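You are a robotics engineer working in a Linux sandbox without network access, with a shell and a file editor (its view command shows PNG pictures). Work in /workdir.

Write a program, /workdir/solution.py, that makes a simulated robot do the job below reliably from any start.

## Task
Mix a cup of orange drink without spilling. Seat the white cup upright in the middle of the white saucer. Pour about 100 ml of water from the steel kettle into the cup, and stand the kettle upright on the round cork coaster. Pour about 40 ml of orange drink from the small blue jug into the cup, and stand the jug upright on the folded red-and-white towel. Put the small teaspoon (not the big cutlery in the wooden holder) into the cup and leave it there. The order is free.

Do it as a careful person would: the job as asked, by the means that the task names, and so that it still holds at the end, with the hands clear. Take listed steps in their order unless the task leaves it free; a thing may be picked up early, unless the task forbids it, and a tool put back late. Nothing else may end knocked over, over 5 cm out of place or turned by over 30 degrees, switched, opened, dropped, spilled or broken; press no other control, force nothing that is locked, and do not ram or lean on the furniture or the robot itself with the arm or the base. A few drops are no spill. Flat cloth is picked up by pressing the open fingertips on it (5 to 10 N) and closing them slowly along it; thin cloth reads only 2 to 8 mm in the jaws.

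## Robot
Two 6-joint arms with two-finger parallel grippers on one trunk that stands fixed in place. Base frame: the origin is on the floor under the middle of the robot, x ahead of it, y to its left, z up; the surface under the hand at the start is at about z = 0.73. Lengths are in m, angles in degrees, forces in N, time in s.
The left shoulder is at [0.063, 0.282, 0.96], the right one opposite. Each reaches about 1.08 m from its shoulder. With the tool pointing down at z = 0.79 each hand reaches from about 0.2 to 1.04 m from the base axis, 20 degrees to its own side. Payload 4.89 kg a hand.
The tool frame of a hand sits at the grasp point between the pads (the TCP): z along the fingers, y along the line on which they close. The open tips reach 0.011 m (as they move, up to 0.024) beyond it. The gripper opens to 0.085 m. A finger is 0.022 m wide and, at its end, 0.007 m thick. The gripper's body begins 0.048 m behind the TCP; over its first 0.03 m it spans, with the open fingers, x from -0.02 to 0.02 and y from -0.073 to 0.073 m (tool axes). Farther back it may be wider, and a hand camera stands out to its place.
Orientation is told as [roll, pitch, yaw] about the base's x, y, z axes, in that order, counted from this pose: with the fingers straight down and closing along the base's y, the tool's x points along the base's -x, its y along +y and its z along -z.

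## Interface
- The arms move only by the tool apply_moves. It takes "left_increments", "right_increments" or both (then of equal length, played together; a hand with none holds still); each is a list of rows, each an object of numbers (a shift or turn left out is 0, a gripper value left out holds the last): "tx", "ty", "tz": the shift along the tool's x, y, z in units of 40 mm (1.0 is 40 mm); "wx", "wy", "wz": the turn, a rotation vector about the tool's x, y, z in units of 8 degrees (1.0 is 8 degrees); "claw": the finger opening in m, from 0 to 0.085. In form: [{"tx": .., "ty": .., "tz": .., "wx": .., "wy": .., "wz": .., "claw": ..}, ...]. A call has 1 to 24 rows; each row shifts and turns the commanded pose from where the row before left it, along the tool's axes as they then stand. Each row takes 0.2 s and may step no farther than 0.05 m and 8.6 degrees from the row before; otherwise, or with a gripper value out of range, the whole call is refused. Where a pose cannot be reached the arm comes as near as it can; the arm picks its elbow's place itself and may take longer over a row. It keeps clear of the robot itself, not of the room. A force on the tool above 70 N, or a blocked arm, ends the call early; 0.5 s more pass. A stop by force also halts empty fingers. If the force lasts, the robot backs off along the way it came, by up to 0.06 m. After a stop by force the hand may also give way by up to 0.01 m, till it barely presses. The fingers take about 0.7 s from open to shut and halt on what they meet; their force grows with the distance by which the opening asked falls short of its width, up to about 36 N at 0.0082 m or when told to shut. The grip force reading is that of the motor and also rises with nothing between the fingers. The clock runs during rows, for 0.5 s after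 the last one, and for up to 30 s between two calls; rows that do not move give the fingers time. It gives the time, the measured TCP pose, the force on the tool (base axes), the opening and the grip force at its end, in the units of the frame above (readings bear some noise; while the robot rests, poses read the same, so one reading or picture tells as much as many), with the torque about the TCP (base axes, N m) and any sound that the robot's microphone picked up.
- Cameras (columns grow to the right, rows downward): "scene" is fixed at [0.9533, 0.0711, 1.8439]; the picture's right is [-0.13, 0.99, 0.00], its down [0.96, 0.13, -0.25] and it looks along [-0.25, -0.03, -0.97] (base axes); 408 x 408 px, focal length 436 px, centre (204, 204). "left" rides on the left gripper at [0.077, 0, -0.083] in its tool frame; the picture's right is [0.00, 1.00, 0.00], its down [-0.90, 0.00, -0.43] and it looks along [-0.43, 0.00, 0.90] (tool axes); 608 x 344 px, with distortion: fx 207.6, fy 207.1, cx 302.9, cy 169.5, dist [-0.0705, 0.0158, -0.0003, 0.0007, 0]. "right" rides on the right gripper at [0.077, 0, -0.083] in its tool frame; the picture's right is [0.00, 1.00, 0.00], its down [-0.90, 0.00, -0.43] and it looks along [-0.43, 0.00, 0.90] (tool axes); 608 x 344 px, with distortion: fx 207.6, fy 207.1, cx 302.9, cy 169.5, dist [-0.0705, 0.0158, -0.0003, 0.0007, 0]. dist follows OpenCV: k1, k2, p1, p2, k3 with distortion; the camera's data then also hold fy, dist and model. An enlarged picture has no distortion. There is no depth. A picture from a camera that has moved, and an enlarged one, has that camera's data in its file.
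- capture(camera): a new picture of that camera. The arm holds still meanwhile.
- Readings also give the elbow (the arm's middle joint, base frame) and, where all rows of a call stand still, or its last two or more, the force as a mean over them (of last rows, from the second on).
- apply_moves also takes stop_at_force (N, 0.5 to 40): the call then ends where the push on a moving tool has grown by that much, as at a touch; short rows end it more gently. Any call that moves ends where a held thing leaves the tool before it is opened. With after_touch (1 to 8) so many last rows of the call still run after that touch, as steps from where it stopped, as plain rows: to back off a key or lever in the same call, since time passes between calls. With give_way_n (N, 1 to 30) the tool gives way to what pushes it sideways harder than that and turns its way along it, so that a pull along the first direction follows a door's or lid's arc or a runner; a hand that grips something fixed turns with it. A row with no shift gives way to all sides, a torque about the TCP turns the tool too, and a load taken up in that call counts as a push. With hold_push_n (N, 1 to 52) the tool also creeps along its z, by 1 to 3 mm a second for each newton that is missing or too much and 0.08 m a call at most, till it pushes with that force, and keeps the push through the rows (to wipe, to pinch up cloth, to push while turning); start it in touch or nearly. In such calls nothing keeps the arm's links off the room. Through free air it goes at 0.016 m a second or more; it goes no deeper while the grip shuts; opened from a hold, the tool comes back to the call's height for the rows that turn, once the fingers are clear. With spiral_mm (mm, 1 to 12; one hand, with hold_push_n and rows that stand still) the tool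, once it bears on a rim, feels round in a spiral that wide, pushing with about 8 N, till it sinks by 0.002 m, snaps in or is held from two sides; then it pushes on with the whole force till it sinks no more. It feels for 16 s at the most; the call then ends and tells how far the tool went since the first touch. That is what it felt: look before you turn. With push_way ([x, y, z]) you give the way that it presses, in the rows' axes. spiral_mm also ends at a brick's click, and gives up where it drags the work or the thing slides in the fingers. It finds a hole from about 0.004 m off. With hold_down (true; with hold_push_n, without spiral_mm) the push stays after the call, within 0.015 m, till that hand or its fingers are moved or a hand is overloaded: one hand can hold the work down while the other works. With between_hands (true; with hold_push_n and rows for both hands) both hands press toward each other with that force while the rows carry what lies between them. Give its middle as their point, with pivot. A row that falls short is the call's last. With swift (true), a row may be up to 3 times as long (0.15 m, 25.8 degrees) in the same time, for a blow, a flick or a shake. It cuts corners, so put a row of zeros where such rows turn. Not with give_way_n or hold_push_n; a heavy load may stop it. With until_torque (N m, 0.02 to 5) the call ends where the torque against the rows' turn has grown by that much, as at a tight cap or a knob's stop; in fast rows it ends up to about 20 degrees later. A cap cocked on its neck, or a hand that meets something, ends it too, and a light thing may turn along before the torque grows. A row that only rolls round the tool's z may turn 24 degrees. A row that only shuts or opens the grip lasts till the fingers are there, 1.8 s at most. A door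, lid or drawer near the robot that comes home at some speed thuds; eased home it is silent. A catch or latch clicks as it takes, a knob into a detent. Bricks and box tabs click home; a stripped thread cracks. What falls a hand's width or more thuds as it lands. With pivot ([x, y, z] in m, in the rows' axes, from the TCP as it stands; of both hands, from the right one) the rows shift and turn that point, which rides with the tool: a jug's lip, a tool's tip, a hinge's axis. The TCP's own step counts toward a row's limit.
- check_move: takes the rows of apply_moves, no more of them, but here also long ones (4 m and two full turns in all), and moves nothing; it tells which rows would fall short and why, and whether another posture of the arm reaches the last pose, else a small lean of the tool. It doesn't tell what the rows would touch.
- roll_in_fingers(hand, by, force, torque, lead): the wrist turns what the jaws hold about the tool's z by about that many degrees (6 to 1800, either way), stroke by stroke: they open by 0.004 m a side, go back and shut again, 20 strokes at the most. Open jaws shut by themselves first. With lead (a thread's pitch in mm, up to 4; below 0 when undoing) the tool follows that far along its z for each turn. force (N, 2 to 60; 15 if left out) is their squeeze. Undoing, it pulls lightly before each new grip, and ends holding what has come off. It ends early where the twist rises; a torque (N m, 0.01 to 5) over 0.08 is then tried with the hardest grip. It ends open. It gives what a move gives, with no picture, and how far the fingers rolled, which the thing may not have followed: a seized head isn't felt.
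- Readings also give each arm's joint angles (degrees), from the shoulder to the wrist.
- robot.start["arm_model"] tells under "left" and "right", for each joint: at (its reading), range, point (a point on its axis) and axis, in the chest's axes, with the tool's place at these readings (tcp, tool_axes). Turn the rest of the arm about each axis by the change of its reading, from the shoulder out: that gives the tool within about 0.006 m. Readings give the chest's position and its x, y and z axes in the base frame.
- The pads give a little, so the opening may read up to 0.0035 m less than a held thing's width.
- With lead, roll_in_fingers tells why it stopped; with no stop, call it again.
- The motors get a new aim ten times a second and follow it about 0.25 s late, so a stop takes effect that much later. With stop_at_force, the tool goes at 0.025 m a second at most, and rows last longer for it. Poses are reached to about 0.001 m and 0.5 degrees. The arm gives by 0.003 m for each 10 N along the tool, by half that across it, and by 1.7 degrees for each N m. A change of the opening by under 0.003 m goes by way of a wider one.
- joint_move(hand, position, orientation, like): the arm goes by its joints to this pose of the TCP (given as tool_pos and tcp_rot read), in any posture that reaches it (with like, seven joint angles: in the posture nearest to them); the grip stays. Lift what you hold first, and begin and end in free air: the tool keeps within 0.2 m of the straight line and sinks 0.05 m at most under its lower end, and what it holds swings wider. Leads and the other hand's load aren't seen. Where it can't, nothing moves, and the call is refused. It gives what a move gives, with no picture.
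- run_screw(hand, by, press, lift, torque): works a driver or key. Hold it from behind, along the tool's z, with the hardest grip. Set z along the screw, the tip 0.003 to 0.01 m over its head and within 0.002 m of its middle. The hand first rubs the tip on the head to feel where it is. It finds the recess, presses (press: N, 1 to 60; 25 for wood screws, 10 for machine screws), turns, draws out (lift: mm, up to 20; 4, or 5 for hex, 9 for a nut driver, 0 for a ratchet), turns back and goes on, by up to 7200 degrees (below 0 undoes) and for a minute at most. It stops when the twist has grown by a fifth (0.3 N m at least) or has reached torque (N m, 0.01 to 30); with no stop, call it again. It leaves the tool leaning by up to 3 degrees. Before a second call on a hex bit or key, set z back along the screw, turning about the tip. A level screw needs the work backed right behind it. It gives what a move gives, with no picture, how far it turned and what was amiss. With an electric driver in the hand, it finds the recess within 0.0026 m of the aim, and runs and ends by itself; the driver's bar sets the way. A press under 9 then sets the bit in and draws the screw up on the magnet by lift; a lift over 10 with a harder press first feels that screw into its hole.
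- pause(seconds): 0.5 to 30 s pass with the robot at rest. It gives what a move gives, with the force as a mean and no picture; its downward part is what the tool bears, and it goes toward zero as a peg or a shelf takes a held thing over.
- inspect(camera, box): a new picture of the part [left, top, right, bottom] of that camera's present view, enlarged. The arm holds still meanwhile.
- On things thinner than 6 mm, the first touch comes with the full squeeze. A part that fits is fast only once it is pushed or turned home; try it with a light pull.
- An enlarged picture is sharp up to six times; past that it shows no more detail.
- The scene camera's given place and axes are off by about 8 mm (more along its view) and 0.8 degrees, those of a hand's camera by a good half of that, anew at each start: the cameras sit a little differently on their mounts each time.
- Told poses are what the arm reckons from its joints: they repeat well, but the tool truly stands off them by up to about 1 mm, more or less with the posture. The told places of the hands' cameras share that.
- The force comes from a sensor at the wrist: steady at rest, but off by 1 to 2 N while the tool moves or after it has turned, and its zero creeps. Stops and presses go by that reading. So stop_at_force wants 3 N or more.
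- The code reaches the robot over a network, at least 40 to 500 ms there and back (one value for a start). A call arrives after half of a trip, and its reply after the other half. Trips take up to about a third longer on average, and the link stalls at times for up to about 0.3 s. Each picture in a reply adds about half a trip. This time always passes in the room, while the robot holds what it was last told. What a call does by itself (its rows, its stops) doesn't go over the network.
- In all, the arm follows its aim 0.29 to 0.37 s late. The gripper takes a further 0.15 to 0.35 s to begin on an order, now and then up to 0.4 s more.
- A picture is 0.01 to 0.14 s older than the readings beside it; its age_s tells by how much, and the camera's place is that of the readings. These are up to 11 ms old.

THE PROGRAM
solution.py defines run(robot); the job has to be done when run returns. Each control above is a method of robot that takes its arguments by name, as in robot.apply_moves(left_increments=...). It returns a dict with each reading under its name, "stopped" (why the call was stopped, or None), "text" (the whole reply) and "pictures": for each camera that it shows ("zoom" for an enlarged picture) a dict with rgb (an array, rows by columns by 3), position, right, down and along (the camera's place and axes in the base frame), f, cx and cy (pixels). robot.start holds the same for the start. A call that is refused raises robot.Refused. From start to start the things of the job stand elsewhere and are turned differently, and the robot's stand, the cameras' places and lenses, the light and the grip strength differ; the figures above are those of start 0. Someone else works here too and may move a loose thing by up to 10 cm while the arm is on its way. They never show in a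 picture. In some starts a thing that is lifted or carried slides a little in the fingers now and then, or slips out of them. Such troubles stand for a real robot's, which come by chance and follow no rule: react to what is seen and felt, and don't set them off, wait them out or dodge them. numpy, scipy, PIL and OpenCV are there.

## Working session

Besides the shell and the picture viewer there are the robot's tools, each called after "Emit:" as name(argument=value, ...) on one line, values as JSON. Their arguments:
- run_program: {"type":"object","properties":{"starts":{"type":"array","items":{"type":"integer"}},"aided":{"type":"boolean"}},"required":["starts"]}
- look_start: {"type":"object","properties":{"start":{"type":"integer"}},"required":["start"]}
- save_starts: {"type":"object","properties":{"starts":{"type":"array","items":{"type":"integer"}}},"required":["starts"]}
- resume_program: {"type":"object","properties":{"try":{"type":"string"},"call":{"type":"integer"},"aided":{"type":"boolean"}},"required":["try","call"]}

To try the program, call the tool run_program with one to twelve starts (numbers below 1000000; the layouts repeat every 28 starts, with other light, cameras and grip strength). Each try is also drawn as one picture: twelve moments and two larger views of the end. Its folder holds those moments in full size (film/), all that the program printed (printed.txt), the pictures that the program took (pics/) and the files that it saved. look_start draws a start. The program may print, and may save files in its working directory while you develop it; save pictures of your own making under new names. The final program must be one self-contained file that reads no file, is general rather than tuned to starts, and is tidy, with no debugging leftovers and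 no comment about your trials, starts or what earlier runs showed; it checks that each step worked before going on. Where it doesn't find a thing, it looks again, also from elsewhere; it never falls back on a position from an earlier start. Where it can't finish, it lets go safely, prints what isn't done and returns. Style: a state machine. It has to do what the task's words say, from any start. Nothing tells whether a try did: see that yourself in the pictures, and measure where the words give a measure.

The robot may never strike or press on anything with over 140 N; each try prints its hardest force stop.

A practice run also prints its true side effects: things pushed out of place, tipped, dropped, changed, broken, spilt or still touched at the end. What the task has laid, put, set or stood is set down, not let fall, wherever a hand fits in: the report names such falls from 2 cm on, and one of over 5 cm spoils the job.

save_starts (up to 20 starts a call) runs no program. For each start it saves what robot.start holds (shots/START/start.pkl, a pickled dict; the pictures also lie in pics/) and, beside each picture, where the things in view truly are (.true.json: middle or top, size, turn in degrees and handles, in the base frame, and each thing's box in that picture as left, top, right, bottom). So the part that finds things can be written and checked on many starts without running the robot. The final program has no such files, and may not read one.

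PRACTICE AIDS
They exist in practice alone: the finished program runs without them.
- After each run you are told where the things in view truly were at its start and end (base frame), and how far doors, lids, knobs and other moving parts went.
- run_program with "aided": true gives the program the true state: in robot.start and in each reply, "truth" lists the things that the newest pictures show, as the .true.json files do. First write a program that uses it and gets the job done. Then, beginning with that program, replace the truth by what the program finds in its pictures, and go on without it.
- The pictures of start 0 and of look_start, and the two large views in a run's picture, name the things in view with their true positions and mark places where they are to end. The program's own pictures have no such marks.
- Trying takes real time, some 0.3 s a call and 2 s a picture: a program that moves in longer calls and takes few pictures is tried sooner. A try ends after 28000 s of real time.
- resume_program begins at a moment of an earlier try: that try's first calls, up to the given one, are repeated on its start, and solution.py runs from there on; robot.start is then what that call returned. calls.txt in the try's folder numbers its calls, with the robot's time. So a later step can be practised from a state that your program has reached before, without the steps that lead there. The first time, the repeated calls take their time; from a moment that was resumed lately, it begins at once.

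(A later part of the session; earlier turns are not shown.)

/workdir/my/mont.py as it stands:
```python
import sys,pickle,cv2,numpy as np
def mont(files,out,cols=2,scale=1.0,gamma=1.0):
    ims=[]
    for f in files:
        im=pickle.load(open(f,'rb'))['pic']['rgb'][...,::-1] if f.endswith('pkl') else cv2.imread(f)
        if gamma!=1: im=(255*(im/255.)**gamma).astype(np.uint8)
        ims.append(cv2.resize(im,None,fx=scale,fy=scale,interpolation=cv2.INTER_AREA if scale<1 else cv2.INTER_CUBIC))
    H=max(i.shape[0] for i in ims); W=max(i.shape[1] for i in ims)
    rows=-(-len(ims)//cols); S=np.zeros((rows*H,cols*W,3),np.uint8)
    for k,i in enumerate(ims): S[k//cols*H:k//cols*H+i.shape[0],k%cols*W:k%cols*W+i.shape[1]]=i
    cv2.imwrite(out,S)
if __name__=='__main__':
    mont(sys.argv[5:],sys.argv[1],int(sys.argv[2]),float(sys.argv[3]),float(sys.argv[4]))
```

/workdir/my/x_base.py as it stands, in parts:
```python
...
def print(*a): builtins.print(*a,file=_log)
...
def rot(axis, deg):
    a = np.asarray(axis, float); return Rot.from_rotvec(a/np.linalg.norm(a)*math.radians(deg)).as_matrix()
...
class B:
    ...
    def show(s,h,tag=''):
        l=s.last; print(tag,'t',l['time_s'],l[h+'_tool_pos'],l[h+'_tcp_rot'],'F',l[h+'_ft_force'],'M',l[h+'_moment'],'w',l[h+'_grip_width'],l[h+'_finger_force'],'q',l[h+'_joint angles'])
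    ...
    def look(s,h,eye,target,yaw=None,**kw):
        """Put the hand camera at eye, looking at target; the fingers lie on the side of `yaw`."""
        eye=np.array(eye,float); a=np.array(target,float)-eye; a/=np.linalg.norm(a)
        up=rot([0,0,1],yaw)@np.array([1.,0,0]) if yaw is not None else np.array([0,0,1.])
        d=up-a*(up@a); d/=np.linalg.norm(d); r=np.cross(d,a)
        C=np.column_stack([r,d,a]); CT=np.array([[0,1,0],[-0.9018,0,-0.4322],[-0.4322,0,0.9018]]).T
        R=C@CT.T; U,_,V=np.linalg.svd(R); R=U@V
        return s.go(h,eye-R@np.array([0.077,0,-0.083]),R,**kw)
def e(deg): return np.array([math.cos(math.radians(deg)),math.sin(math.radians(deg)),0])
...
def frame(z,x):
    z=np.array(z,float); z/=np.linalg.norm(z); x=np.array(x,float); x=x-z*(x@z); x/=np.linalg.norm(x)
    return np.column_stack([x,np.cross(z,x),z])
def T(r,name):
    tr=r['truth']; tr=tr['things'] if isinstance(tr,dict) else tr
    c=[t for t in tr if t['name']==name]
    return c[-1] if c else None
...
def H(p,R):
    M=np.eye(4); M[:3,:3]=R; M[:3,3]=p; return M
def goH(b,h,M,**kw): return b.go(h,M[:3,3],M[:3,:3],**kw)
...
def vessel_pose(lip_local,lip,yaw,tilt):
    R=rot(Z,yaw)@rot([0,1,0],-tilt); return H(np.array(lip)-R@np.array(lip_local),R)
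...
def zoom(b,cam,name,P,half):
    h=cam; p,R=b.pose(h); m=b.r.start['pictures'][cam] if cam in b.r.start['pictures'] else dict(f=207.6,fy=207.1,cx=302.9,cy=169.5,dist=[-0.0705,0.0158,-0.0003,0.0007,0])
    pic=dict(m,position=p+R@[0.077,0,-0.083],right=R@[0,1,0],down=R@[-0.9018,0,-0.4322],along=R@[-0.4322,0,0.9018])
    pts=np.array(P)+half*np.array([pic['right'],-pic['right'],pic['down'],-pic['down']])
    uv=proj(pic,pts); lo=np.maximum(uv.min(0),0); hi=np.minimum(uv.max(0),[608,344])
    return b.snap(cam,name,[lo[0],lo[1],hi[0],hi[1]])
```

```bash
cd /workdir; cd runs/011_start1; cat log.txt | cut -c1-120;  python3 ../../my/mont.py ../../my/m.png 4 0.62 0.7 q50.pkl p53.pkl q53.pkl p56.pkl q56.pkl p59.pkl q59.pkl p62.pkl q62.pkl p65.pkl q65.pkl full.pkl
```

```text
--- 0.066 0
at F [0.1, 0.2, 0.4] My -0.02 w 0.0851 0.1 (0, 140.0, [0.576, 0.005, 0.78])
grip F [0.5, -0.2, -0.9] My 0.08 w 0.0696 35.6 (0, 140.0, [0.576, 0.005, 0.78])
lift F [-0.1, 0.5, -3.9] My -0.09 w 0.0696 35.9 (0, 140.0, [0.576, 0.004, 0.821])
40 F [0.5, 1.6, -4.5] My -0.07 w 0.0696 35.6 (40, 140.0, [0.604, -0.02, 0.83])
down F [-0.3, 0.8, -3.5] My -0.13 w 0.0696 36.0 (0, 140.0, [0.576, 0.005, 0.78])
twist F [-2.2, 3.1, 3.9] My -0.11 w 0.0696 35.8 (7, 140.0, [0.581, 0.0, 0.785])
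off left 0.0031 0.5 [27.2, 30.3, 0.0, 85.7, 116.0, 89.5, -13.0]
--- 0.058 0
at F [0.0, -0.5, 0.3] My 0.05 w 0.0851 0.1 (0, 140.0, [0.577, 0.003, 0.78])
grip F [1.0, 0.9, 6.9] My 0.10 w 0.0717 31.5 (0, 140.0, [0.578, 0.003, 0.78])
off left 0.0045 0.5 [27.6, 37.2, 0.0, 89.2, 125.8, 90.1, -12.3]
lift F [0.6, -0.6, -4.1] My 0.10 w 0.0707 29.1 (1, 140.0, [0.576, 0.003, 0.811])
40 F [0.1, 1.7, -3.9] My -0.16 w 0.0707 29.4 (40, 139.0, [0.603, -0.02, 0.828])
off left 0.0047 0.3 [27.6, 39.6, 0.0, 90.6, 130.4, 90.1, -12.3]
down F [-3.0, 2.8, 7.1] My 0.01 w 0.0707 29.0 (0, 140.0, [0.577, 0.003, 0.78])
off left 0.0079 0.4 [28.3, 43.2, 0.0, 81.3, 117.0, 91.5, -11.6]
twist F [-4.8, 4.4, 23.2] My -0.08 w 0.0707 29.9 (8, 140.0, [0.583, -0.002, 0.785])
off left 0.0047 0.2 [27.7, 39.8, 0.0, 90.2, 130.1, 90.2, -12.3]
off left 0.0165 0.4 [27.7, 32.1, 0.0, 86.1, 117.9, 89.9, -12.3]
--- 0.052 0
at F [0.5, 1.1, 3.2] My -0.06 w 0.0851 0.7 (0, 140.0, [0.578, 0.002, 0.78])
grip F [-1.0, 3.2, 15.4] My 0.04 w 0.0759 33.9 (0, 140.0, [0.577, 0.002, 0.78])
off left 0.0074 0.2 [27.8, 38.0, 0.0, 89.4, 127.2, 90.1, -13.3]
lift F [-0.2, 0.2, -4.0] My -0.05 w 0.0707 35.3 (0, 140.0, [0.576, 0.001, 0.802])
40 F [-0.9, 1.5, -3.5] My -0.28 w 0.0707 34.7 (40, 140.0, [0.6, -0.018, 0.824])
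off left 0.0109 0.2 [27.6, 39.8, 0.0, 90.1, 129.9, 90.0, -13.6]
down F [-5.7, 4.8, 20.0] My 0.11 w 0.0707 35.2 (0, 140.0, [0.578, 0.002, 0.78])
off left 0.0135 1.1 [28.4, 43.2, 0.0, 81.5, 117.9, 91.7, -12.1]
twist F [-11.1, 9.4, 49.9] My -0.02 w 0.0707 36.0 (7, 140.0, [0.583, -0.003, 0.785])
off left 0.0102 0.6 [27.9, 40.3, 0.0, 89.6, 130.0, 90.6, -13.1]
off left 0.0346 1.2 [27.6, 33.9, 0.0, 87.0, 119.7, 89.8, -13.3]
--- 0.052 20
STOP stopped in row 4 (left hand): the force on the tool changed by as much as was asked; the commanded pose now lies on
off left 0.0068 0.4 [25.7, 37.5, 0.0, 105.9, 163.0, 84.7, -14.6]
at F [0.3, -0.7, 0.4] My 0.05 w 0.0851 0.2 (0, 139.0, [0.581, 0.002, 0.78])
grip F [-1.0, 0.1, 3.0] My 0.00 w 0.0717 35.5 (0, 139.0, [0.58, 0.001, 0.78])
lift F [-0.6, -0.1, -4.4] My -0.10 w 0.0717 36.2 (1, 139.0, [0.581, 0.0, 0.809])
40 F [-0.3, 1.0, -4.1] My -0.18 w 0.0717 35.8 (40, 139.0, [0.605, -0.021, 0.822])
off left 0.0089 0.3 [25.7, 37.5, 0.0, 105.6, 162.7, 84.8, -14.4]
down F [-0.8, 2.1, 16.0] My 0.15 w 0.0717 35.7 (0, 139.0, [0.582, 0.0, 0.78])
off left 0.0115 1.2 [26.7, 38.2, 0.0, 99.2, 150.1, 87.0, -13.9]
twist F [-8.7, 5.3, 37.7] My -0.37 w 0.0717 35.6 (6, 139.0, [0.586, -0.005, 0.784])
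off left 0.0087 0.9 [25.8, 37.7, 0.0, 104.5, 160.6, 85.0, -14.5]
off left 0.0289 0.9 [24.7, 25.2, 0.0, 110.8, 154.4, 84.6, -15.0]
--- 0.046 30
STOP stopped in row 3 (left hand): the force on the tool changed by as much as was asked; the commanded pose now lies on
off left 0.0148 0.2 [24.6, 38.9, 0.0, 111.4, 179.1, 81.9, -14.4]
at F [0.5, -0.1, 0.6] My 0.10 w 0.0851 0.1 (0, 139.0, [0.585, -0.001, 0.78])
grip F [0.1, 0.5, 0.6] My 0.01 w 0.0717 35.4 (0, 138.0, [0.585, -0.002, 0.78])
lift F [0.0, -0.1, -4.5] My -0.04 w 0.0707 32.4 (3, 138.0, [0.59, -0.006, 0.804])
40 F [0.1, 2.2, -4.8] My -0.23 w 0.07 28.8 (30, 137.0, [0.609, -0.022, 0.809])
off left 0.0133 1.5 [24.7, 39.9, 0.0, 110.7, 181.1, 81.7, -14.2]
down F [-0.7, -1.9, 25.0] My -0.18 w 0.0703 32.0 (0, 136.0, [0.595, -0.01, 0.78])
off left 0.0123 2.1 [25.4, 39.0, 0.0, 106.0, 168.2, 83.5, -14.6]
twist F [-11.3, 8.9, 49.7] My -1.10 w 0.0717 35.8 (3, 136.0, [0.597, -0.012, 0.782])
STOP stopped in row 6 (left hand): the force on the tool passed its limit at 70 N (the readings are from after the stop)
off left 0.0097 3.1 [25.0, 39.3, 0.0, 108.4, 173.7, 82.7, -14.1]
--- 0.058 20
STOP stopped in row 5 (left hand): the force on the tool changed by as much as was asked; the commanded pose now lies on
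at F [0.2, -0.1, 0.2] My 0.03 w 0.0851 0.1 (0, 136.0, [0.596, -0.01, 0.78])
grip F [-0.4, 0.3, 6.0] My 0.08 w 0.0717 35.5 (0, 136.0, [0.596, -0.011, 0.78])
off left 0.0036 0.5 [25.9, 35.8, 0.0, 100.6, 155.0, 84.0, -17.0]
lift F [-0.4, 0.6, -4.4] My -0.16 w 0.0717 35.7 (1, 136.0, [0.597, -0.012, 0.813])
40 F [0.0, 1.6, -3.8] My -0.22 w 0.0717 35.4 (40, 136.0, [0.621, -0.036, 0.829])
over F [0.2, -0.6, -3.8] My 0.03 w 0.0717 35.3 (1, 130.0, [0.65, 0.335, 0.822])
 t 180.3 [0.6622, 0.1693, 0.9849] [0.3, -20.8, 49.9] F [-0.4, -2.0, -2.2] M [0.37, -0.17, 0.05] w 0.0851 0.0 q [33.5, 40
30 F [0.4, 1.3, -3.6] My -0.18 w 0.0717 35.2 (30, 130.0, [0.663, 0.32, 0.845])
off left 0.0012 1.6 [4.7, 37.7, 0.0, 83.4, 104.3, 106.5, -43.0]
45 F [0.1, 2.2, -4.3] My -0.28 w 0.0717 35.4 (44, 130.0, [0.663, 0.32, 0.848])
off left 0.0013 6.6 [4.7, 37.6, 0.0, 83.4, 104.3, 106.5, -43.0]
50 F [0.3, 2.4, -4.1] My -0.29 w 0.0717 35.0 (44, 130.0, [0.663, 0.32, 0.848])
off left 0.002 9.6 [4.7, 37.6, 0.0, 83.4, 104.3, 106.5, -43.0]
53 F [-0.3, 1.9, -4.2] My -0.29 w 0.0717 35.4 (43, 130.0, [0.663, 0.32, 0.848])
off left 0.0032 12.6 [4.7, 37.6, 0.0, 83.4, 104.3, 106.5, -43.0]
56 F [0.2, 2.3, -4.4] My -0.28 w 0.0717 34.5 (43, 130.0, [0.663, 0.32, 0.848])
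off left 0.0046 15.6 [4.7, 37.6, 0.0, 83.4, 104.3, 106.5, -43.0]
59 F [0.0, 2.6, -4.2] My -0.34 w 0.0717 35.3 (43, 130.0, [0.663, 0.32, 0.848])
off left 0.0043 18.6 [4.7, 37.6, 0.0, 83.4, 104.3, 106.5, -43.0]
62 F [0.2, 2.1, -4.5] My -0.25 w 0.0717 35.4 (43, 130.0, [0.663, 0.32, 0.848])
off left 0.0024 21.6 [4.7, 37.6, 0.0, 83.4, 104.3, 106.5, -43.0]
65 F [0.4, 2.3, -4.4] My -0.26 w 0.0717 35.2 (43, 130.0, [0.663, 0.32, 0.848])
back F [0.0, 1.5, -4.5] My -0.21 w 0.0717 34.8 (20, 130.0, [0.652, 0.331, 0.839])
back F [0.1, 0.2, -3.5] My -0.04 w 0.0717 34.7 (0, 130.0, [0.499, 0.485, 0.87])
```

View /workdir/my/m.png

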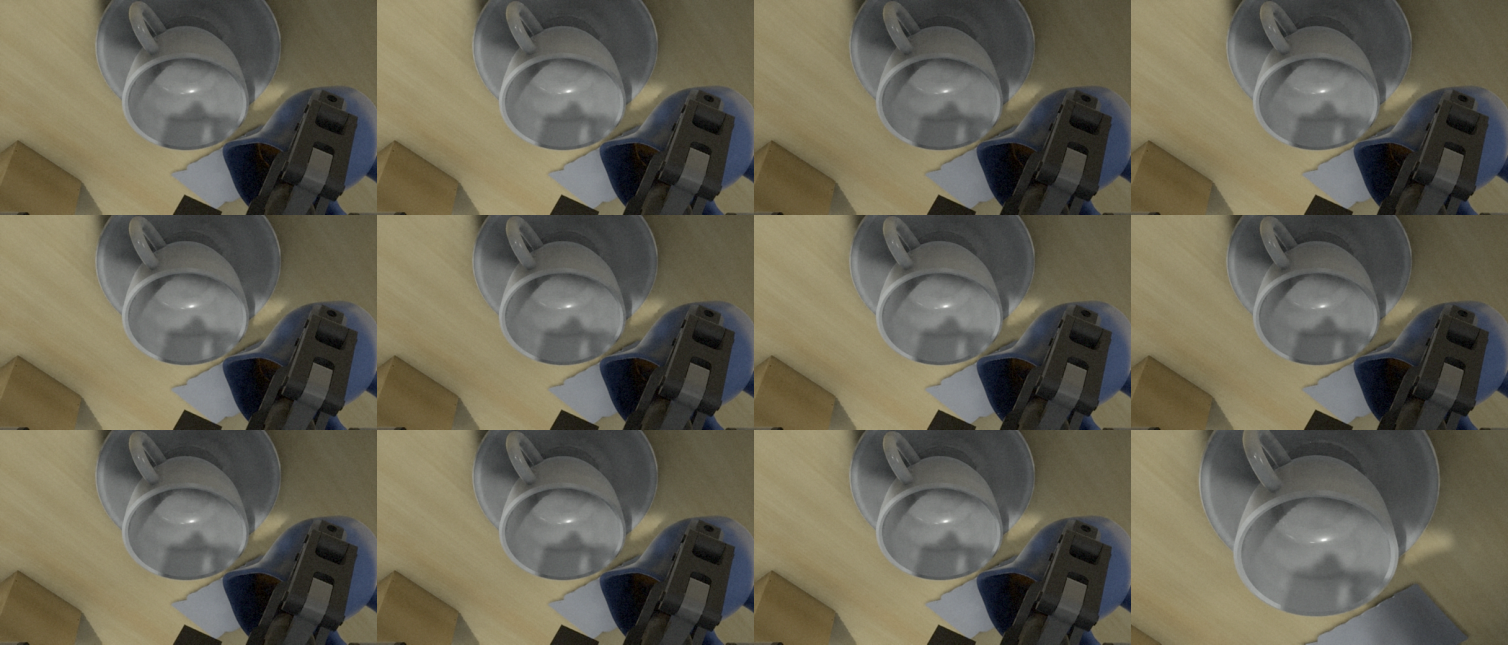

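```bash
cd /workdir; grep " 180.3" runs/011_start1/calls.txt; cat > my/e10.py <<'E'
def run(robot):
    b=B(robot); h='left'; sp=np.array([0.726,0.245,0.735])
    def st(tag):
        l=b.last; t=T(l,'milk jug'); print(tag,l['time_s'],t and (t['tilt'],t['yaw'],t['centre']))
    G=H([0,0,0.061],rot([0,1,0],20)@frame(-Z,[1,0,0]))
    L=[-0.0395,0,0.1]; yaw=130
    def P(t,back=0.02):
        z=max(0.04+0.1*math.cos(math.radians(t)),0.064+0.025)
        return vessel_pose(L,sp+e(yaw)*back+Z*z,yaw,t)@G
    b.look('right',sp+e(-135)*0.28+Z*0.36,sp+Z*0.11,45); b.show('right')
    for t in (30,45,50,53,56,59,62,65):
        goH(b,h,P(t),step=0.005,ang=1.5); st(t)
        if t>45: zoom(b,'right','p%d'%t,sp+Z*0.07,0.075); b.last=robot.pause(seconds=2); zoom(b,'right','q%d'%t,sp+Z*0.07,0.075)
    goH(b,h,P(20,0.04),step=0.01,ang=3); st('back')
    goH(b,h,H([-0.15,0.15,0.05],np.eye(3))@P(0,0.06),step=0.01,ang=3); st('back')
    zoom(b,'right','full',sp+Z*0.05,0.06)
E
cat my/x_base.py my/e10.py > solution.py
```

```text
80 180.3 s apply_moves
```

Emit:
resume_program(try="runs/011_start1", call=80, aided=true)

```text
start 1: the program ran to its end; ended at 223 s after 30 calls; force stops 1, the hardest at 70 N; side effects: milk jug is still touched; picture: runs/012_start1/film.png
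truly, at the start (base frame, m): cup middle [0.552, 0.265, 0.762], turned -90.0 degrees; saucer top [0.726, 0.245, 0.735], turned -144.0 degrees; electric kettle middle [0.891, -0.002, 0.831], turned 14.0 degrees; coaster middle [0.664, -0.213, 0.733], turned -160.0 degrees; milk jug middle [0.576, 0.005, 0.78], turned 140.0 degrees; folded tea towel middle [0.466, -0.207, 0.738], turned -91.0 degrees; teaspoon middle [0.466, 0.114, 0.737], turned -90.0 degrees; kettle lid middle [0.857, -0.011, 0.924], turned to -0.0 degrees (shut 0.0, open 82.0); kettle switch middle [0.946, 0.012, 0.929], turned to -0.0 degrees (shut 0.0, open 14.0); saucer middle [0.726, 0.245, 0.741], turned -144.0 degrees
truly, at the end (base frame, m): cup middle [0.729, 0.235, 0.767], turned -103.0 degrees; saucer top [0.726, 0.245, 0.735], turned -144.0 degrees; electric kettle middle [0.891, -0.002, 0.831], turned 14.0 degrees; coaster middle [0.664, -0.213, 0.733], turned -160.0 degrees; milk jug middle [0.499, 0.485, 0.874], turned 130.0 degrees; folded tea towel middle [0.466, -0.207, 0.738], turned -91.0 degrees; teaspoon middle [0.466, 0.114, 0.737], turned -90.0 degrees; kettle lid middle [0.857, -0.011, 0.924], turned to -0.0 degrees (shut 0.0, open 82.0); silver sachet middle [0.787, 0.398, 0.733]; saucer middle [0.726, 0.245, 0.741], turned -144.0 degrees; kettle switch middle [0.946, 0.012, 0.929], turned to -0.0 degrees (shut 0.0, open 14.0)
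truly, parts that move: kettle lid turns from 0 (shut) to 82 (open) degrees: -0 at the start, -0 to -0 on the way, -0 at the end; kettle switch turns from 0 (shut) to 14 (open) degrees: -0 at the start, -0 to -0 on the way, -0 at the end
```

```bash
cd /workdir; cd runs/012_start1; cat log.txt | cut -c1-120;  python3 ../../my/mont.py ../../my/m.png 4 0.62 0.7 q50.pkl p53.pkl q53.pkl p56.pkl q56.pkl p59.pkl q59.pkl p62.pkl q62.pkl p65.pkl q65.pkl full.pkl
```

```text
 t 182.4 [0.6009, 0.1209, 1.0479] [-0.2, -22.5, 45.0] F [-0.2, -1.9, -2.0] M [0.36, -0.14, 0.07] w 0.0851 0.1 q [33.6, 2
30 187.0 (30, 130.0, [0.664, 0.318, 0.847])
45 189.9 (45, 130.0, [0.663, 0.319, 0.851])
50 191.3 (50, 130.0, [0.664, 0.318, 0.852])
53 195.3 (53, 130.0, [0.664, 0.318, 0.851])
56 199.1 (56, 130.0, [0.664, 0.317, 0.851])
59 202.9 (59, 130.0, [0.666, 0.316, 0.851])
62 207.0 (62, 130.0, [0.666, 0.316, 0.852])
65 210.8 (65, 130.0, [0.667, 0.314, 0.856])
back 217.4 (20, 130.0, [0.654, 0.33, 0.841])
back 222.6 (0, 130.0, [0.499, 0.485, 0.874])
```

View /workdir/my/m.png

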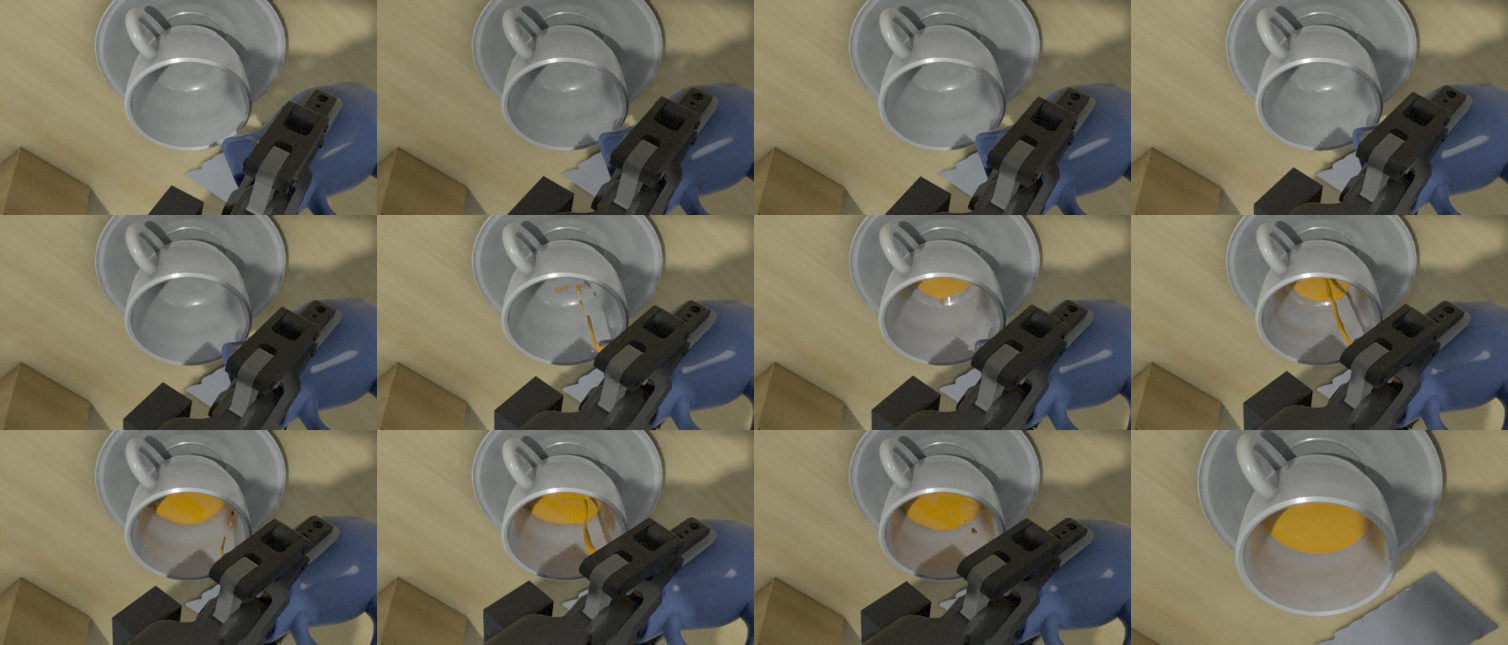

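```bash
mkdir -p /workdir/src && cd /workdir && cat > src/10_head.py <<'E'
"""Mix a cup of orange drink: cup on saucer, drink and water into it, teaspoon in.

The hand cameras find each thing by fitting its shape to the pictures. One hand pours while
the other watches the level in the cup. The job runs as a state machine (see Job, at the end).
Lengths are in metres, angles in degrees, volumes in millilitres; poses are 4 x 4 matrices.
"""
import itertools
import math
import warnings

import cv2
import numpy as np
from scipy.optimize import least_squares
from scipy.spatial.transform import Rotation

warnings.filterwarnings("ignore", message="Gimbal lock")

DRINK_ML = 40.0
WATER_ML = 100.0


class Trouble(Exception):
    """A step did not work out."""


class Slipped(Trouble):
    """What the hand carried has left it."""


# ---------------------------------------------------------------- geometry

X, Y, Z = np.eye(3)
TOOL_DOWN = np.diag([-1.0, 1.0, -1.0])


def heading(degrees):
    a = np.radians(degrees)
    return np.stack([np.cos(a), np.sin(a), np.zeros_like(a)], axis=-1)


def bearing(vector):
    return math.degrees(math.atan2(vector[1], vector[0]))


def wrap(degrees):
    return (degrees + 180.0) % 360.0 - 180.0


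def unit(vector):
    return vector / np.linalg.norm(vector, axis=-1, keepdims=True)


def pose_of(place, axes=np.eye(3)):
    pose = np.eye(4)
    pose[:3, :3], pose[:3, 3] = axes, place
    return pose


def turn(axis, degrees):
    return pose_of((0, 0, 0), Rotation.from_rotvec(axis * degrees, degrees=True).as_matrix())


def turn_about(point, axis, degrees):
    return pose_of(point) @ turn(axis, degrees) @ pose_of(-point)


def nudge(step):
    """The pose of a shift (first three numbers) and a rotation vector (last three)."""
    return pose_of(step[:3], Rotation.from_rotvec(step[3:], degrees=True).as_matrix())


def standing(place, yaw):
    return pose_of(place) @ turn(Z, yaw)


def pointing(place, z, x):
    """The pose at a place with its z along z and its x as near to x as may be."""
    z = unit(np.asarray(z, float))
    x = unit(x - z * (x @ z))
    return pose_of(place, np.column_stack([x, np.cross(z, x), z]))


def yaw_of(pose):
    return bearing(pose[:3, 1]) - 90.0


def tilt_of(pose):
    return math.degrees(math.acos(min(1.0, pose[2, 2])))


def carried(pose, points):
    return points @ pose[:3, :3].T + pose[:3, 3]


def apart(a, b):
    """The distance and the angle between two poses, or two stacks of them."""
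    trace = np.einsum("...ij,...ij->...", a[..., :3, :3], b[..., :3, :3])
    angle = np.degrees(np.arccos(np.clip((trace - 1) / 2, -1, 1)))
    return np.linalg.norm(a[..., :3, 3] - b[..., :3, 3], axis=-1), angle


def flat_distance(a, b):
    return float(np.linalg.norm(a[:2, 3] - b[:2, 3]))


def between(a, b, shares):
    shares = np.atleast_1d(shares)[:, None]
    spin = Rotation.from_matrix(b[:3, :3] @ a[:3, :3].T).as_rotvec()
    poses = np.tile(np.eye(4), (len(shares), 1, 1))
    poses[:, :3, :3] = Rotation.from_rotvec(shares * spin).as_matrix() @ a[:3, :3]
    poses[:, :3, 3] = a[:3, 3] + shares * (b[:3, 3] - a[:3, 3])
    return poses


def line(*poses):
    """A dense path of straight legs through these poses."""
    path = [poses[0][None]]
    for a, b in zip(poses, poses[1:]):
        distance, angle = apart(a, b)
        count = max(1, math.ceil(distance / 0.015), math.ceil(angle / 4))
        path.append(between(a, b, np.arange(1, count + 1) / count))
    return np.concatenate(path)


def raised(pose, height):
    return pose_of(Z * height) @ pose


def backed(pose, distance):
    return pose @ pose_of(-Z * distance)


def rings(profile, count):
    """Points round the z axis for each (radius, height) of a profile."""
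    around = heading(np.arange(count) * 360.0 / count)
    return np.concatenate([around * radius + Z * height for radius, height in profile])


def balls(points, radius):
    points = np.asarray(points, float)
    return np.column_stack([points, np.full(len(points), radius)])

E
cat > src/40_arm.py <<'E'

# ---------------------------------------------------------------- arms

OPEN = 0.085
CAMERA_MOUNT = pointing((0.077, 0, -0.083), (-0.4322, 0, 0.9018), Y)
FAST, CAREFUL, SLOW = (0.040, 7.5), (0.025, 5.0), (0.008, 2.0)    # metres and degrees a row
NO_LOAD = np.zeros((0, 4))


class Arm:
    """One arm: its kinematics, its bulk as a set of balls, and its moves."""

    def __init__(self, link, side):
        self.link, self.side = link, side
        self.inward = 1.0 if side == "right" else -1.0
        model = link.robot.start["arm_model"][side]
        points, axes = np.array(model["point"]), np.array(model["axis"])
        self.base = points[0] + link.reading["chest position"]
        self.upper = np.linalg.norm(np.cross(points[3] - points[1], axes[1]))
        self.fore = np.linalg.norm(np.cross(points[4] - points[3], axes[1]))
        self.offset = abs((points[5] - points[0]) @ axes[1])
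        self.wrist = abs((points[6] - points[5]) @ axes[5])
        self.length = np.linalg.norm(np.cross(model["tcp"] - points[5], axes[5]))
        self.limits = np.delete(model["range"], 2, axis=0) + [3.0, -3.0]
        self.limits[2, 0] = 14.0
        self.holds = None
        self.load = NO_LOAD
        self.home = pose_of((0.42, -0.52 * self.inward, 1.16), TOOL_DOWN)
        self.flipped_home = pointing((0.66, -0.50 * self.inward, 1.20), X, Z)

    def read(self, name):
        return np.array(self.link.reading[f"{self.side}_{name}"])

    @property
    def pose(self):
        axes = Rotation.from_euler("xyz", self.read("tcp_rot"), degrees=True).as_matrix()
        return pose_of(self.read("tool_pos"), axes @ TOOL_DOWN)

    @property
    def angles(self):
        return np.delete(self.read("joint angles"), 2)

    @property
    def flipped(self):
        return self.angles[4] < 0

    @property
    def opening(self):
        return float(self.read("grip_width"))

    def frames(self, angles):
        """For rows of joint angles: the inward axis, elbow, wrist, wrist axis and tool pose."""
        swing, lift, elbow, pitch, fold, roll = np.radians(angles).T[..., None]
        ahead = heading(np.degrees(self.inward * swing[:, 0]))
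        inward = self.inward * np.cross(Z, ahead)
        middle = self.base + self.upper * (np.sin(lift) * ahead + np.cos(lift) * Z)
        wrist = middle + self.fore * (np.sin(lift + elbow) * ahead + np.cos(lift + elbow) * Z)
        droop = lift + elbow - pitch
        axis = np.cos(droop) * ahead - np.sin(droop) * Z
        z = np.cos(fold) * inward - np.sin(fold) * (np.cos(droop) * Z + np.sin(droop) * ahead)
        x = -np.cos(roll) * axis - self.inward * np.sin(roll) * np.cross(z, axis)
        tool = np.tile(np.eye(4), (len(angles), 1, 1))
        tool[:, :3, :3] = np.stack([x, np.cross(z, x), z], axis=-1)
        tool[:, :3, 3] = wrist + self.offset * inward + self.wrist * axis + self.length * z
        return inward, middle, wrist, axis, tool

    def solve(self, poses, flipped=False):
        """Joint angles along a path of poses, or None if the arm cannot follow it."""
        x, z = poses[:, :3, 0], poses[:, :3, 2]
        reach = poses[:, :3, 3] - self.length * z - self.base
        with np.errstate(invalid="ignore", divide="ignore"):
            swing = (np.arctan2(reach[:, 1], reach[:, 0])
                     - self.inward * np.arcsin(self.offset / np.hypot(*reach[:, :2].T)))
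            ahead = heading(np.degrees(swing))
            left = np.cross(Z, ahead)
            fold = np.arccos(self.inward * (z * left).sum(1)) * (-1 if flipped else 1)
            axis = np.cross(z, left) / np.sin(fold)[:, None]
            droop = np.arctan2(-axis[:, 2], (axis * ahead).sum(1))
            wrist = reach - self.wrist * axis
            out, up = (wrist * ahead).sum(1), wrist[:, 2]
            elbow = np.arccos((out ** 2 + up ** 2 - self.upper ** 2 - self.fore ** 2)
                              / (2 * self.upper * self.fore))
        lift = np.arctan2(out, up) - np.arctan2(self.fore * np.sin(elbow),
                                                self.upper + self.fore * np.cos(elbow))
        roll = np.arctan2(-(np.cross(axis, x) * z).sum(1), -(axis * x).sum(1))
        angles = np.degrees(np.column_stack([self.inward * swing, lift, elbow,
                                             lift + elbow - droop, fold, self.inward * roll]))
        centre = self.limits[3].mean()
        angles[:, 3] = wrap(angles[:, 3] - centre) + centre
        within = (angles > self.limits[:, 0]) & (angles < self.limits[:, 1])
        if not within.all() or np.abs(np.sin(fold)).min() < 0.25:
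            return None
        return angles if np.abs(np.diff(angles, axis=0)).max(initial=0) < 90 else None

    def bulk(self, angles, opening, load):
        """Balls (x, y, z, radius) that cover the links, and others for hand and load."""
        inward, middle, wrist, axis, tool = self.frames(angles)
        knee = wrist + self.offset * inward
        z = tool[:, :3, 2]
        links = [(self.base + 0.138 * inward, middle + 0.138 * inward, 0.062, 6),
                 (middle + 0.15 * inward, middle, 0.066, 3),
                 (middle, wrist, 0.048, 8),
                 (wrist - 0.02 * inward, knee, 0.048, 4),
                 (knee - 0.02 * axis, knee + self.wrist * axis, 0.048, 3),
                 (tool[:, :3, 3] - (self.length + 0.02) * z, tool[:, :3, 3] - 0.15 * z, 0.048, 4)]
        arm = np.concatenate([
            np.concatenate([np.linspace(a, b, count, axis=1),
                            np.full((len(angles), count, 1), radius)], axis=2)
            for a, b, radius, count in links], axis=1)
        jaw = opening / 2
        finger = np.array([(0, jaw + 0.005, 0.003, 0.012), (0, jaw + 0.008, -0.018, 0.014),
                           (0, jaw / 2 + 0.033, -0.042, 0.018), (0, 0.05, -0.068, 0.022)])
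        local = np.concatenate([finger, finger * [1, -1, 1, 1],
                                [(0, 0, -0.115, 0.042), (0, 0, -0.095, 0.036),
                                 (0.082, 0, -0.094, 0.030)], load])
        hand = np.tile(local, (len(angles), 1, 1))
        hand[..., :3] = np.einsum("nij,mj->nmi", tool[:, :3, :3], local[:, :3]) + tool[:, None, :3, 3]
        return arm, hand

    def bulk_now(self):
        return np.concatenate(self.bulk(self.angles[None], self.opening, self.load), axis=1)[0]

    def send(self, rows, **options):
        """Run rows; the answer is why they stopped, or None."""
        stopped = self.link.call("apply_moves", **{f"{self.side}_increments": rows}, **options)["stopped"]
        if self.holds and (self.opening < self.holds.least_width or "left" in (stopped or "").split(":")[-1]):
            raise Slipped(f"the {self.holds.name} left the {self.side} hand")
        return stopped

    def rows_through(self, poses):
        rows, before = [], self.pose
        for pose in poses:
            step = np.linalg.inv(before) @ pose
            spin = Rotation.from_matrix(step[:3, :3]).as_rotvec(degrees=True)
            rows.append(dict(zip(("tx", "ty", "tz", "wx", "wy", "wz"),
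                                 [*(step[:3, 3] / 0.04).tolist(), *(spin / 8).tolist()])))
            before = pose
        return rows

    def follow(self, path, pace=FAST, touch=None):
        """Follow a path with soft starts and stops. With touch (N), True if it ended at one."""
        path = np.concatenate([self.pose[None], path[1:]])
        distance, angle = apart(path[:-1], path[1:])
        marks = np.concatenate([[0], np.cumsum(np.maximum(distance / pace[0], angle / pace[1]) + 1e-9)])
        calls = math.ceil(marks[-1] / 21)
        share = marks[-1] / calls
        speeds = np.ones(1)
        while speeds.sum() < share or len(speeds) < min(4, 3 * share):
            count = len(speeds) + 1
            speeds = np.minimum(1, np.minimum(np.arange(1, count + 1), np.arange(count, 0, -1)) / 3)
        for call in range(calls):
            at = np.interp(share * (call + np.cumsum(speeds) / speeds.sum()), marks, np.arange(len(path)))
            legs = np.minimum(at.astype(int), len(path) - 2)
            poses = [between(path[leg], path[leg + 1], part - leg)[0] for leg, part in zip(legs, at)]
            stopped = self.send(self.rows_through(poses), **({"stop_at_force": touch} if touch else {}))
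            if stopped and touch and "as much as was asked" in stopped:
                return True
            distance, angle = apart(self.pose, poses[-1])
            if stopped or distance > 0.009 or angle > 4.0:
                raise Trouble(f"the {self.side} arm did not get through: {stopped or 'it fell short'}")
        return False

    def move(self, pose, pace=FAST, touch=None):
        return self.follow(line(self.pose, pose), pace, touch)

    def grip(self, opening):
        self.send([{"claw": float(np.clip(opening, 0, OPEN))}])

    def switch_wrist(self):
        """Go from one home pose to the other, which turns the wrist over."""
        pose = self.home if self.flipped else self.flipped_home
        like = np.insert(self.solve(pose[None], not self.flipped)[0], 2, 0.0)
        angles = Rotation.from_matrix(pose[:3, :3] @ TOOL_DOWN).as_euler("xyz", degrees=True)
        self.link.call("joint_move", hand=self.side, position=pose[:3, 3].tolist(),
                       orientation=angles.tolist(), like=like.tolist())
        if np.abs(self.angles - np.delete(like, 2)).max() > 10:
            raise Trouble(f"the {self.side} wrist did not turn over")


class Link:
    """The robot, with its newest readings."""

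    def __init__(self, robot):
        self.robot = robot
        self.reading = dict(robot.start)

    def call(self, control, **arguments):
        try:
            reply = getattr(self.robot, control)(**arguments)
        except self.robot.Refused as refusal:
            raise Trouble(f"{control} was refused: {refusal}") from refusal
        self.reading.update(reply)
        return reply

E
cat > my/e11.py <<'E'
import pickle
def T(r,name):
    c=[t for t in r['truth'] if t['name']==name]; return c[-1] if c else None
def run(robot):
    link=Link(robot); L=Arm(link,'left'); R=Arm(link,'right'); out={}; tr={}
    lens=robot.start['pictures']['left']
    def snap(arm,name,box):
        r=link.call('inspect',camera=arm.side,box=[int(v) for v in box]); out[name]=dict(pic=r['pictures']['zoom'],tool=arm.pose,side=arm.side)
        for t in r['truth']: tr[t['name']]=t
    def jgo(arm,P):
        q=arm.solve(P[None])[0]; arm.follow(arm.frames(np.linspace(arm.angles,q,30))[4])
    def look(arm,name,target,half,dist,steep,roll=0,above=18,az=None):
        for s in (steep,steep+10,steep+20,steep+30,steep+40):
            a=bearing(target-arm.base) if az is None else az
            sight=heading(a)*math.sin(math.radians(s))-Z*math.cos(math.radians(s))
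            cam=pointing(target-sight*dist,sight,heading(a+90))@turn(Z,roll)@turn(X,-above)
            P=cam@np.linalg.inv(CAMERA_MOUNT)
            if arm.solve(P[None]) is not None and P[2,3]>0.96: break
        else: return
        jgo(arm,P)
        v=lens['cy']-207*math.tan(math.radians(above)); h=207*half/dist/math.cos(math.radians(above))**2
        snap(arm,name,[303-h,max(0,v-h),303+h,v+h])
    for t in robot.start['truth']: tr[t['name']]=t
    for x,z in ((0.5,1.2),(0.78,1.17)):
        for arm,y in ((L,0.22),(R,-0.16)) if L.pose[1,3]<0.22 or 1 else ():
            jgo(arm,pose_of((x,y,z),TOOL_DOWN))
        for arm in (L,R): snap(arm,f'survey_{arm.side}_{x}',[125,0,483,203])
    c=lambda n,k=0: np.array(tr[n].get('centre',tr[n].get('top')))
    for arm,other in ((L,R),(R,L)):
        jgo(other,other.home)
        for i,(d,s,roll,ab) in enumerate(((0.36,10,0,25),(0.33,20,70,5),(0.5,20,-70,20),(0.36,35,0,5))):
            look(arm,f'cal_{arm.side}_{i}',c('saucer'),0.09,d,s,roll,ab)
        for n in (('cup','milk jug','teaspoon') if arm is L else ('coaster','folded tea towel','electric kettle')):
            look(arm,'look_'+n,c(n),0.22 if 'kettle' in n else 0.16,0.42 if 'kettle' in n else 0.36,20 if 'kettle' in n else 0)
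    pickle.dump(dict(views=out,truth=tr),open('data.pkl','wb'))
E
cat src/10_head.py src/40_arm.py my/e11.py > solution.py; cat > my/t.py <<'E'
exec(open('solution.py').read())
class Rb: start=pickle.load(open('shots/3/start.pkl','rb'))
link=Link(Rb)
for s in ('left','right'):
    a=Arm(link,s); print(a.upper,a.fore,a.offset,a.wrist,a.length,a.angles,a.solve(a.pose[None]),apart(a.frames(a.angles[None])[4][0],a.pose)); print(a.solve(a.home[None]),a.solve(a.flipped_home[None],True),a.bulk_now().shape)
    q=np.array([[-30.3, 31.7, 101.1, 120.5, -55.8, -111.7]]); print(a.solve(a.frames(q)[4],True))
    print(a.solve(pose_of((0.78,0.22 if s=='left' else -0.16,1.17),TOOL_DOWN)[None]))
print(CAMERA_MOUNT)
E
python3 my/t.py
```

```text
0.4249437191527838 0.3919416637462367 0.13398664 0.10001438999999997 0.24205819798479747 [-17.1   2.7  91.3  94.   90.  -17.1] [[-17.04017847   2.68071845  91.34566303  94.02638148  90.
  -17.04017847]] (np.float64(0.0006339286300829804), np.float64(0.0))
[[-36.53878399 -19.37936861 103.34676622  83.96739761  90.
  -36.53878399]] [[-34.02535964  -5.62537956 107.83373136  12.2083518  -55.97464036
    0.        ]] (39, 4)
[[ -30.3   31.7  101.1  120.5  -55.8 -111.7]]
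[[ 5.19491712 37.88838566 34.79088776 72.67927342 90.          5.19491712]]
0.42503673891050253 0.3919723986826366 0.1339878 0.10003713000000002 0.2421082092328581 [ 19.8  11.6  89.7 101.4  89.9  19.8] [[ 19.75194952  11.64075718  89.69505782 101.36960991  89.90588355
   19.75197728]] (np.float64(0.0006585625736308387), np.float64(0.06638997855631534))
[[-36.53897455 -19.3831179  103.35518062  83.97206272  90.
  -36.53897455]] [[-34.03025115  -5.63369798 107.85061629  12.2169183  -55.96974885
   -0.        ]] (39, 4)
[[ -30.3   31.7  101.1  120.5  -55.8 -111.7]]
[[ 9.77471767 42.47297254 26.81914349 69.29211604 90.          9.77471767]]
[[ 0.         -0.90178193 -0.43219134  0.077     ]
 [ 1.          0.          0.          0.        ]
 [ 0.         -0.43219134  0.90178193 -0.083     ]
 [ 0.          0.          0.          1.        ]]
```

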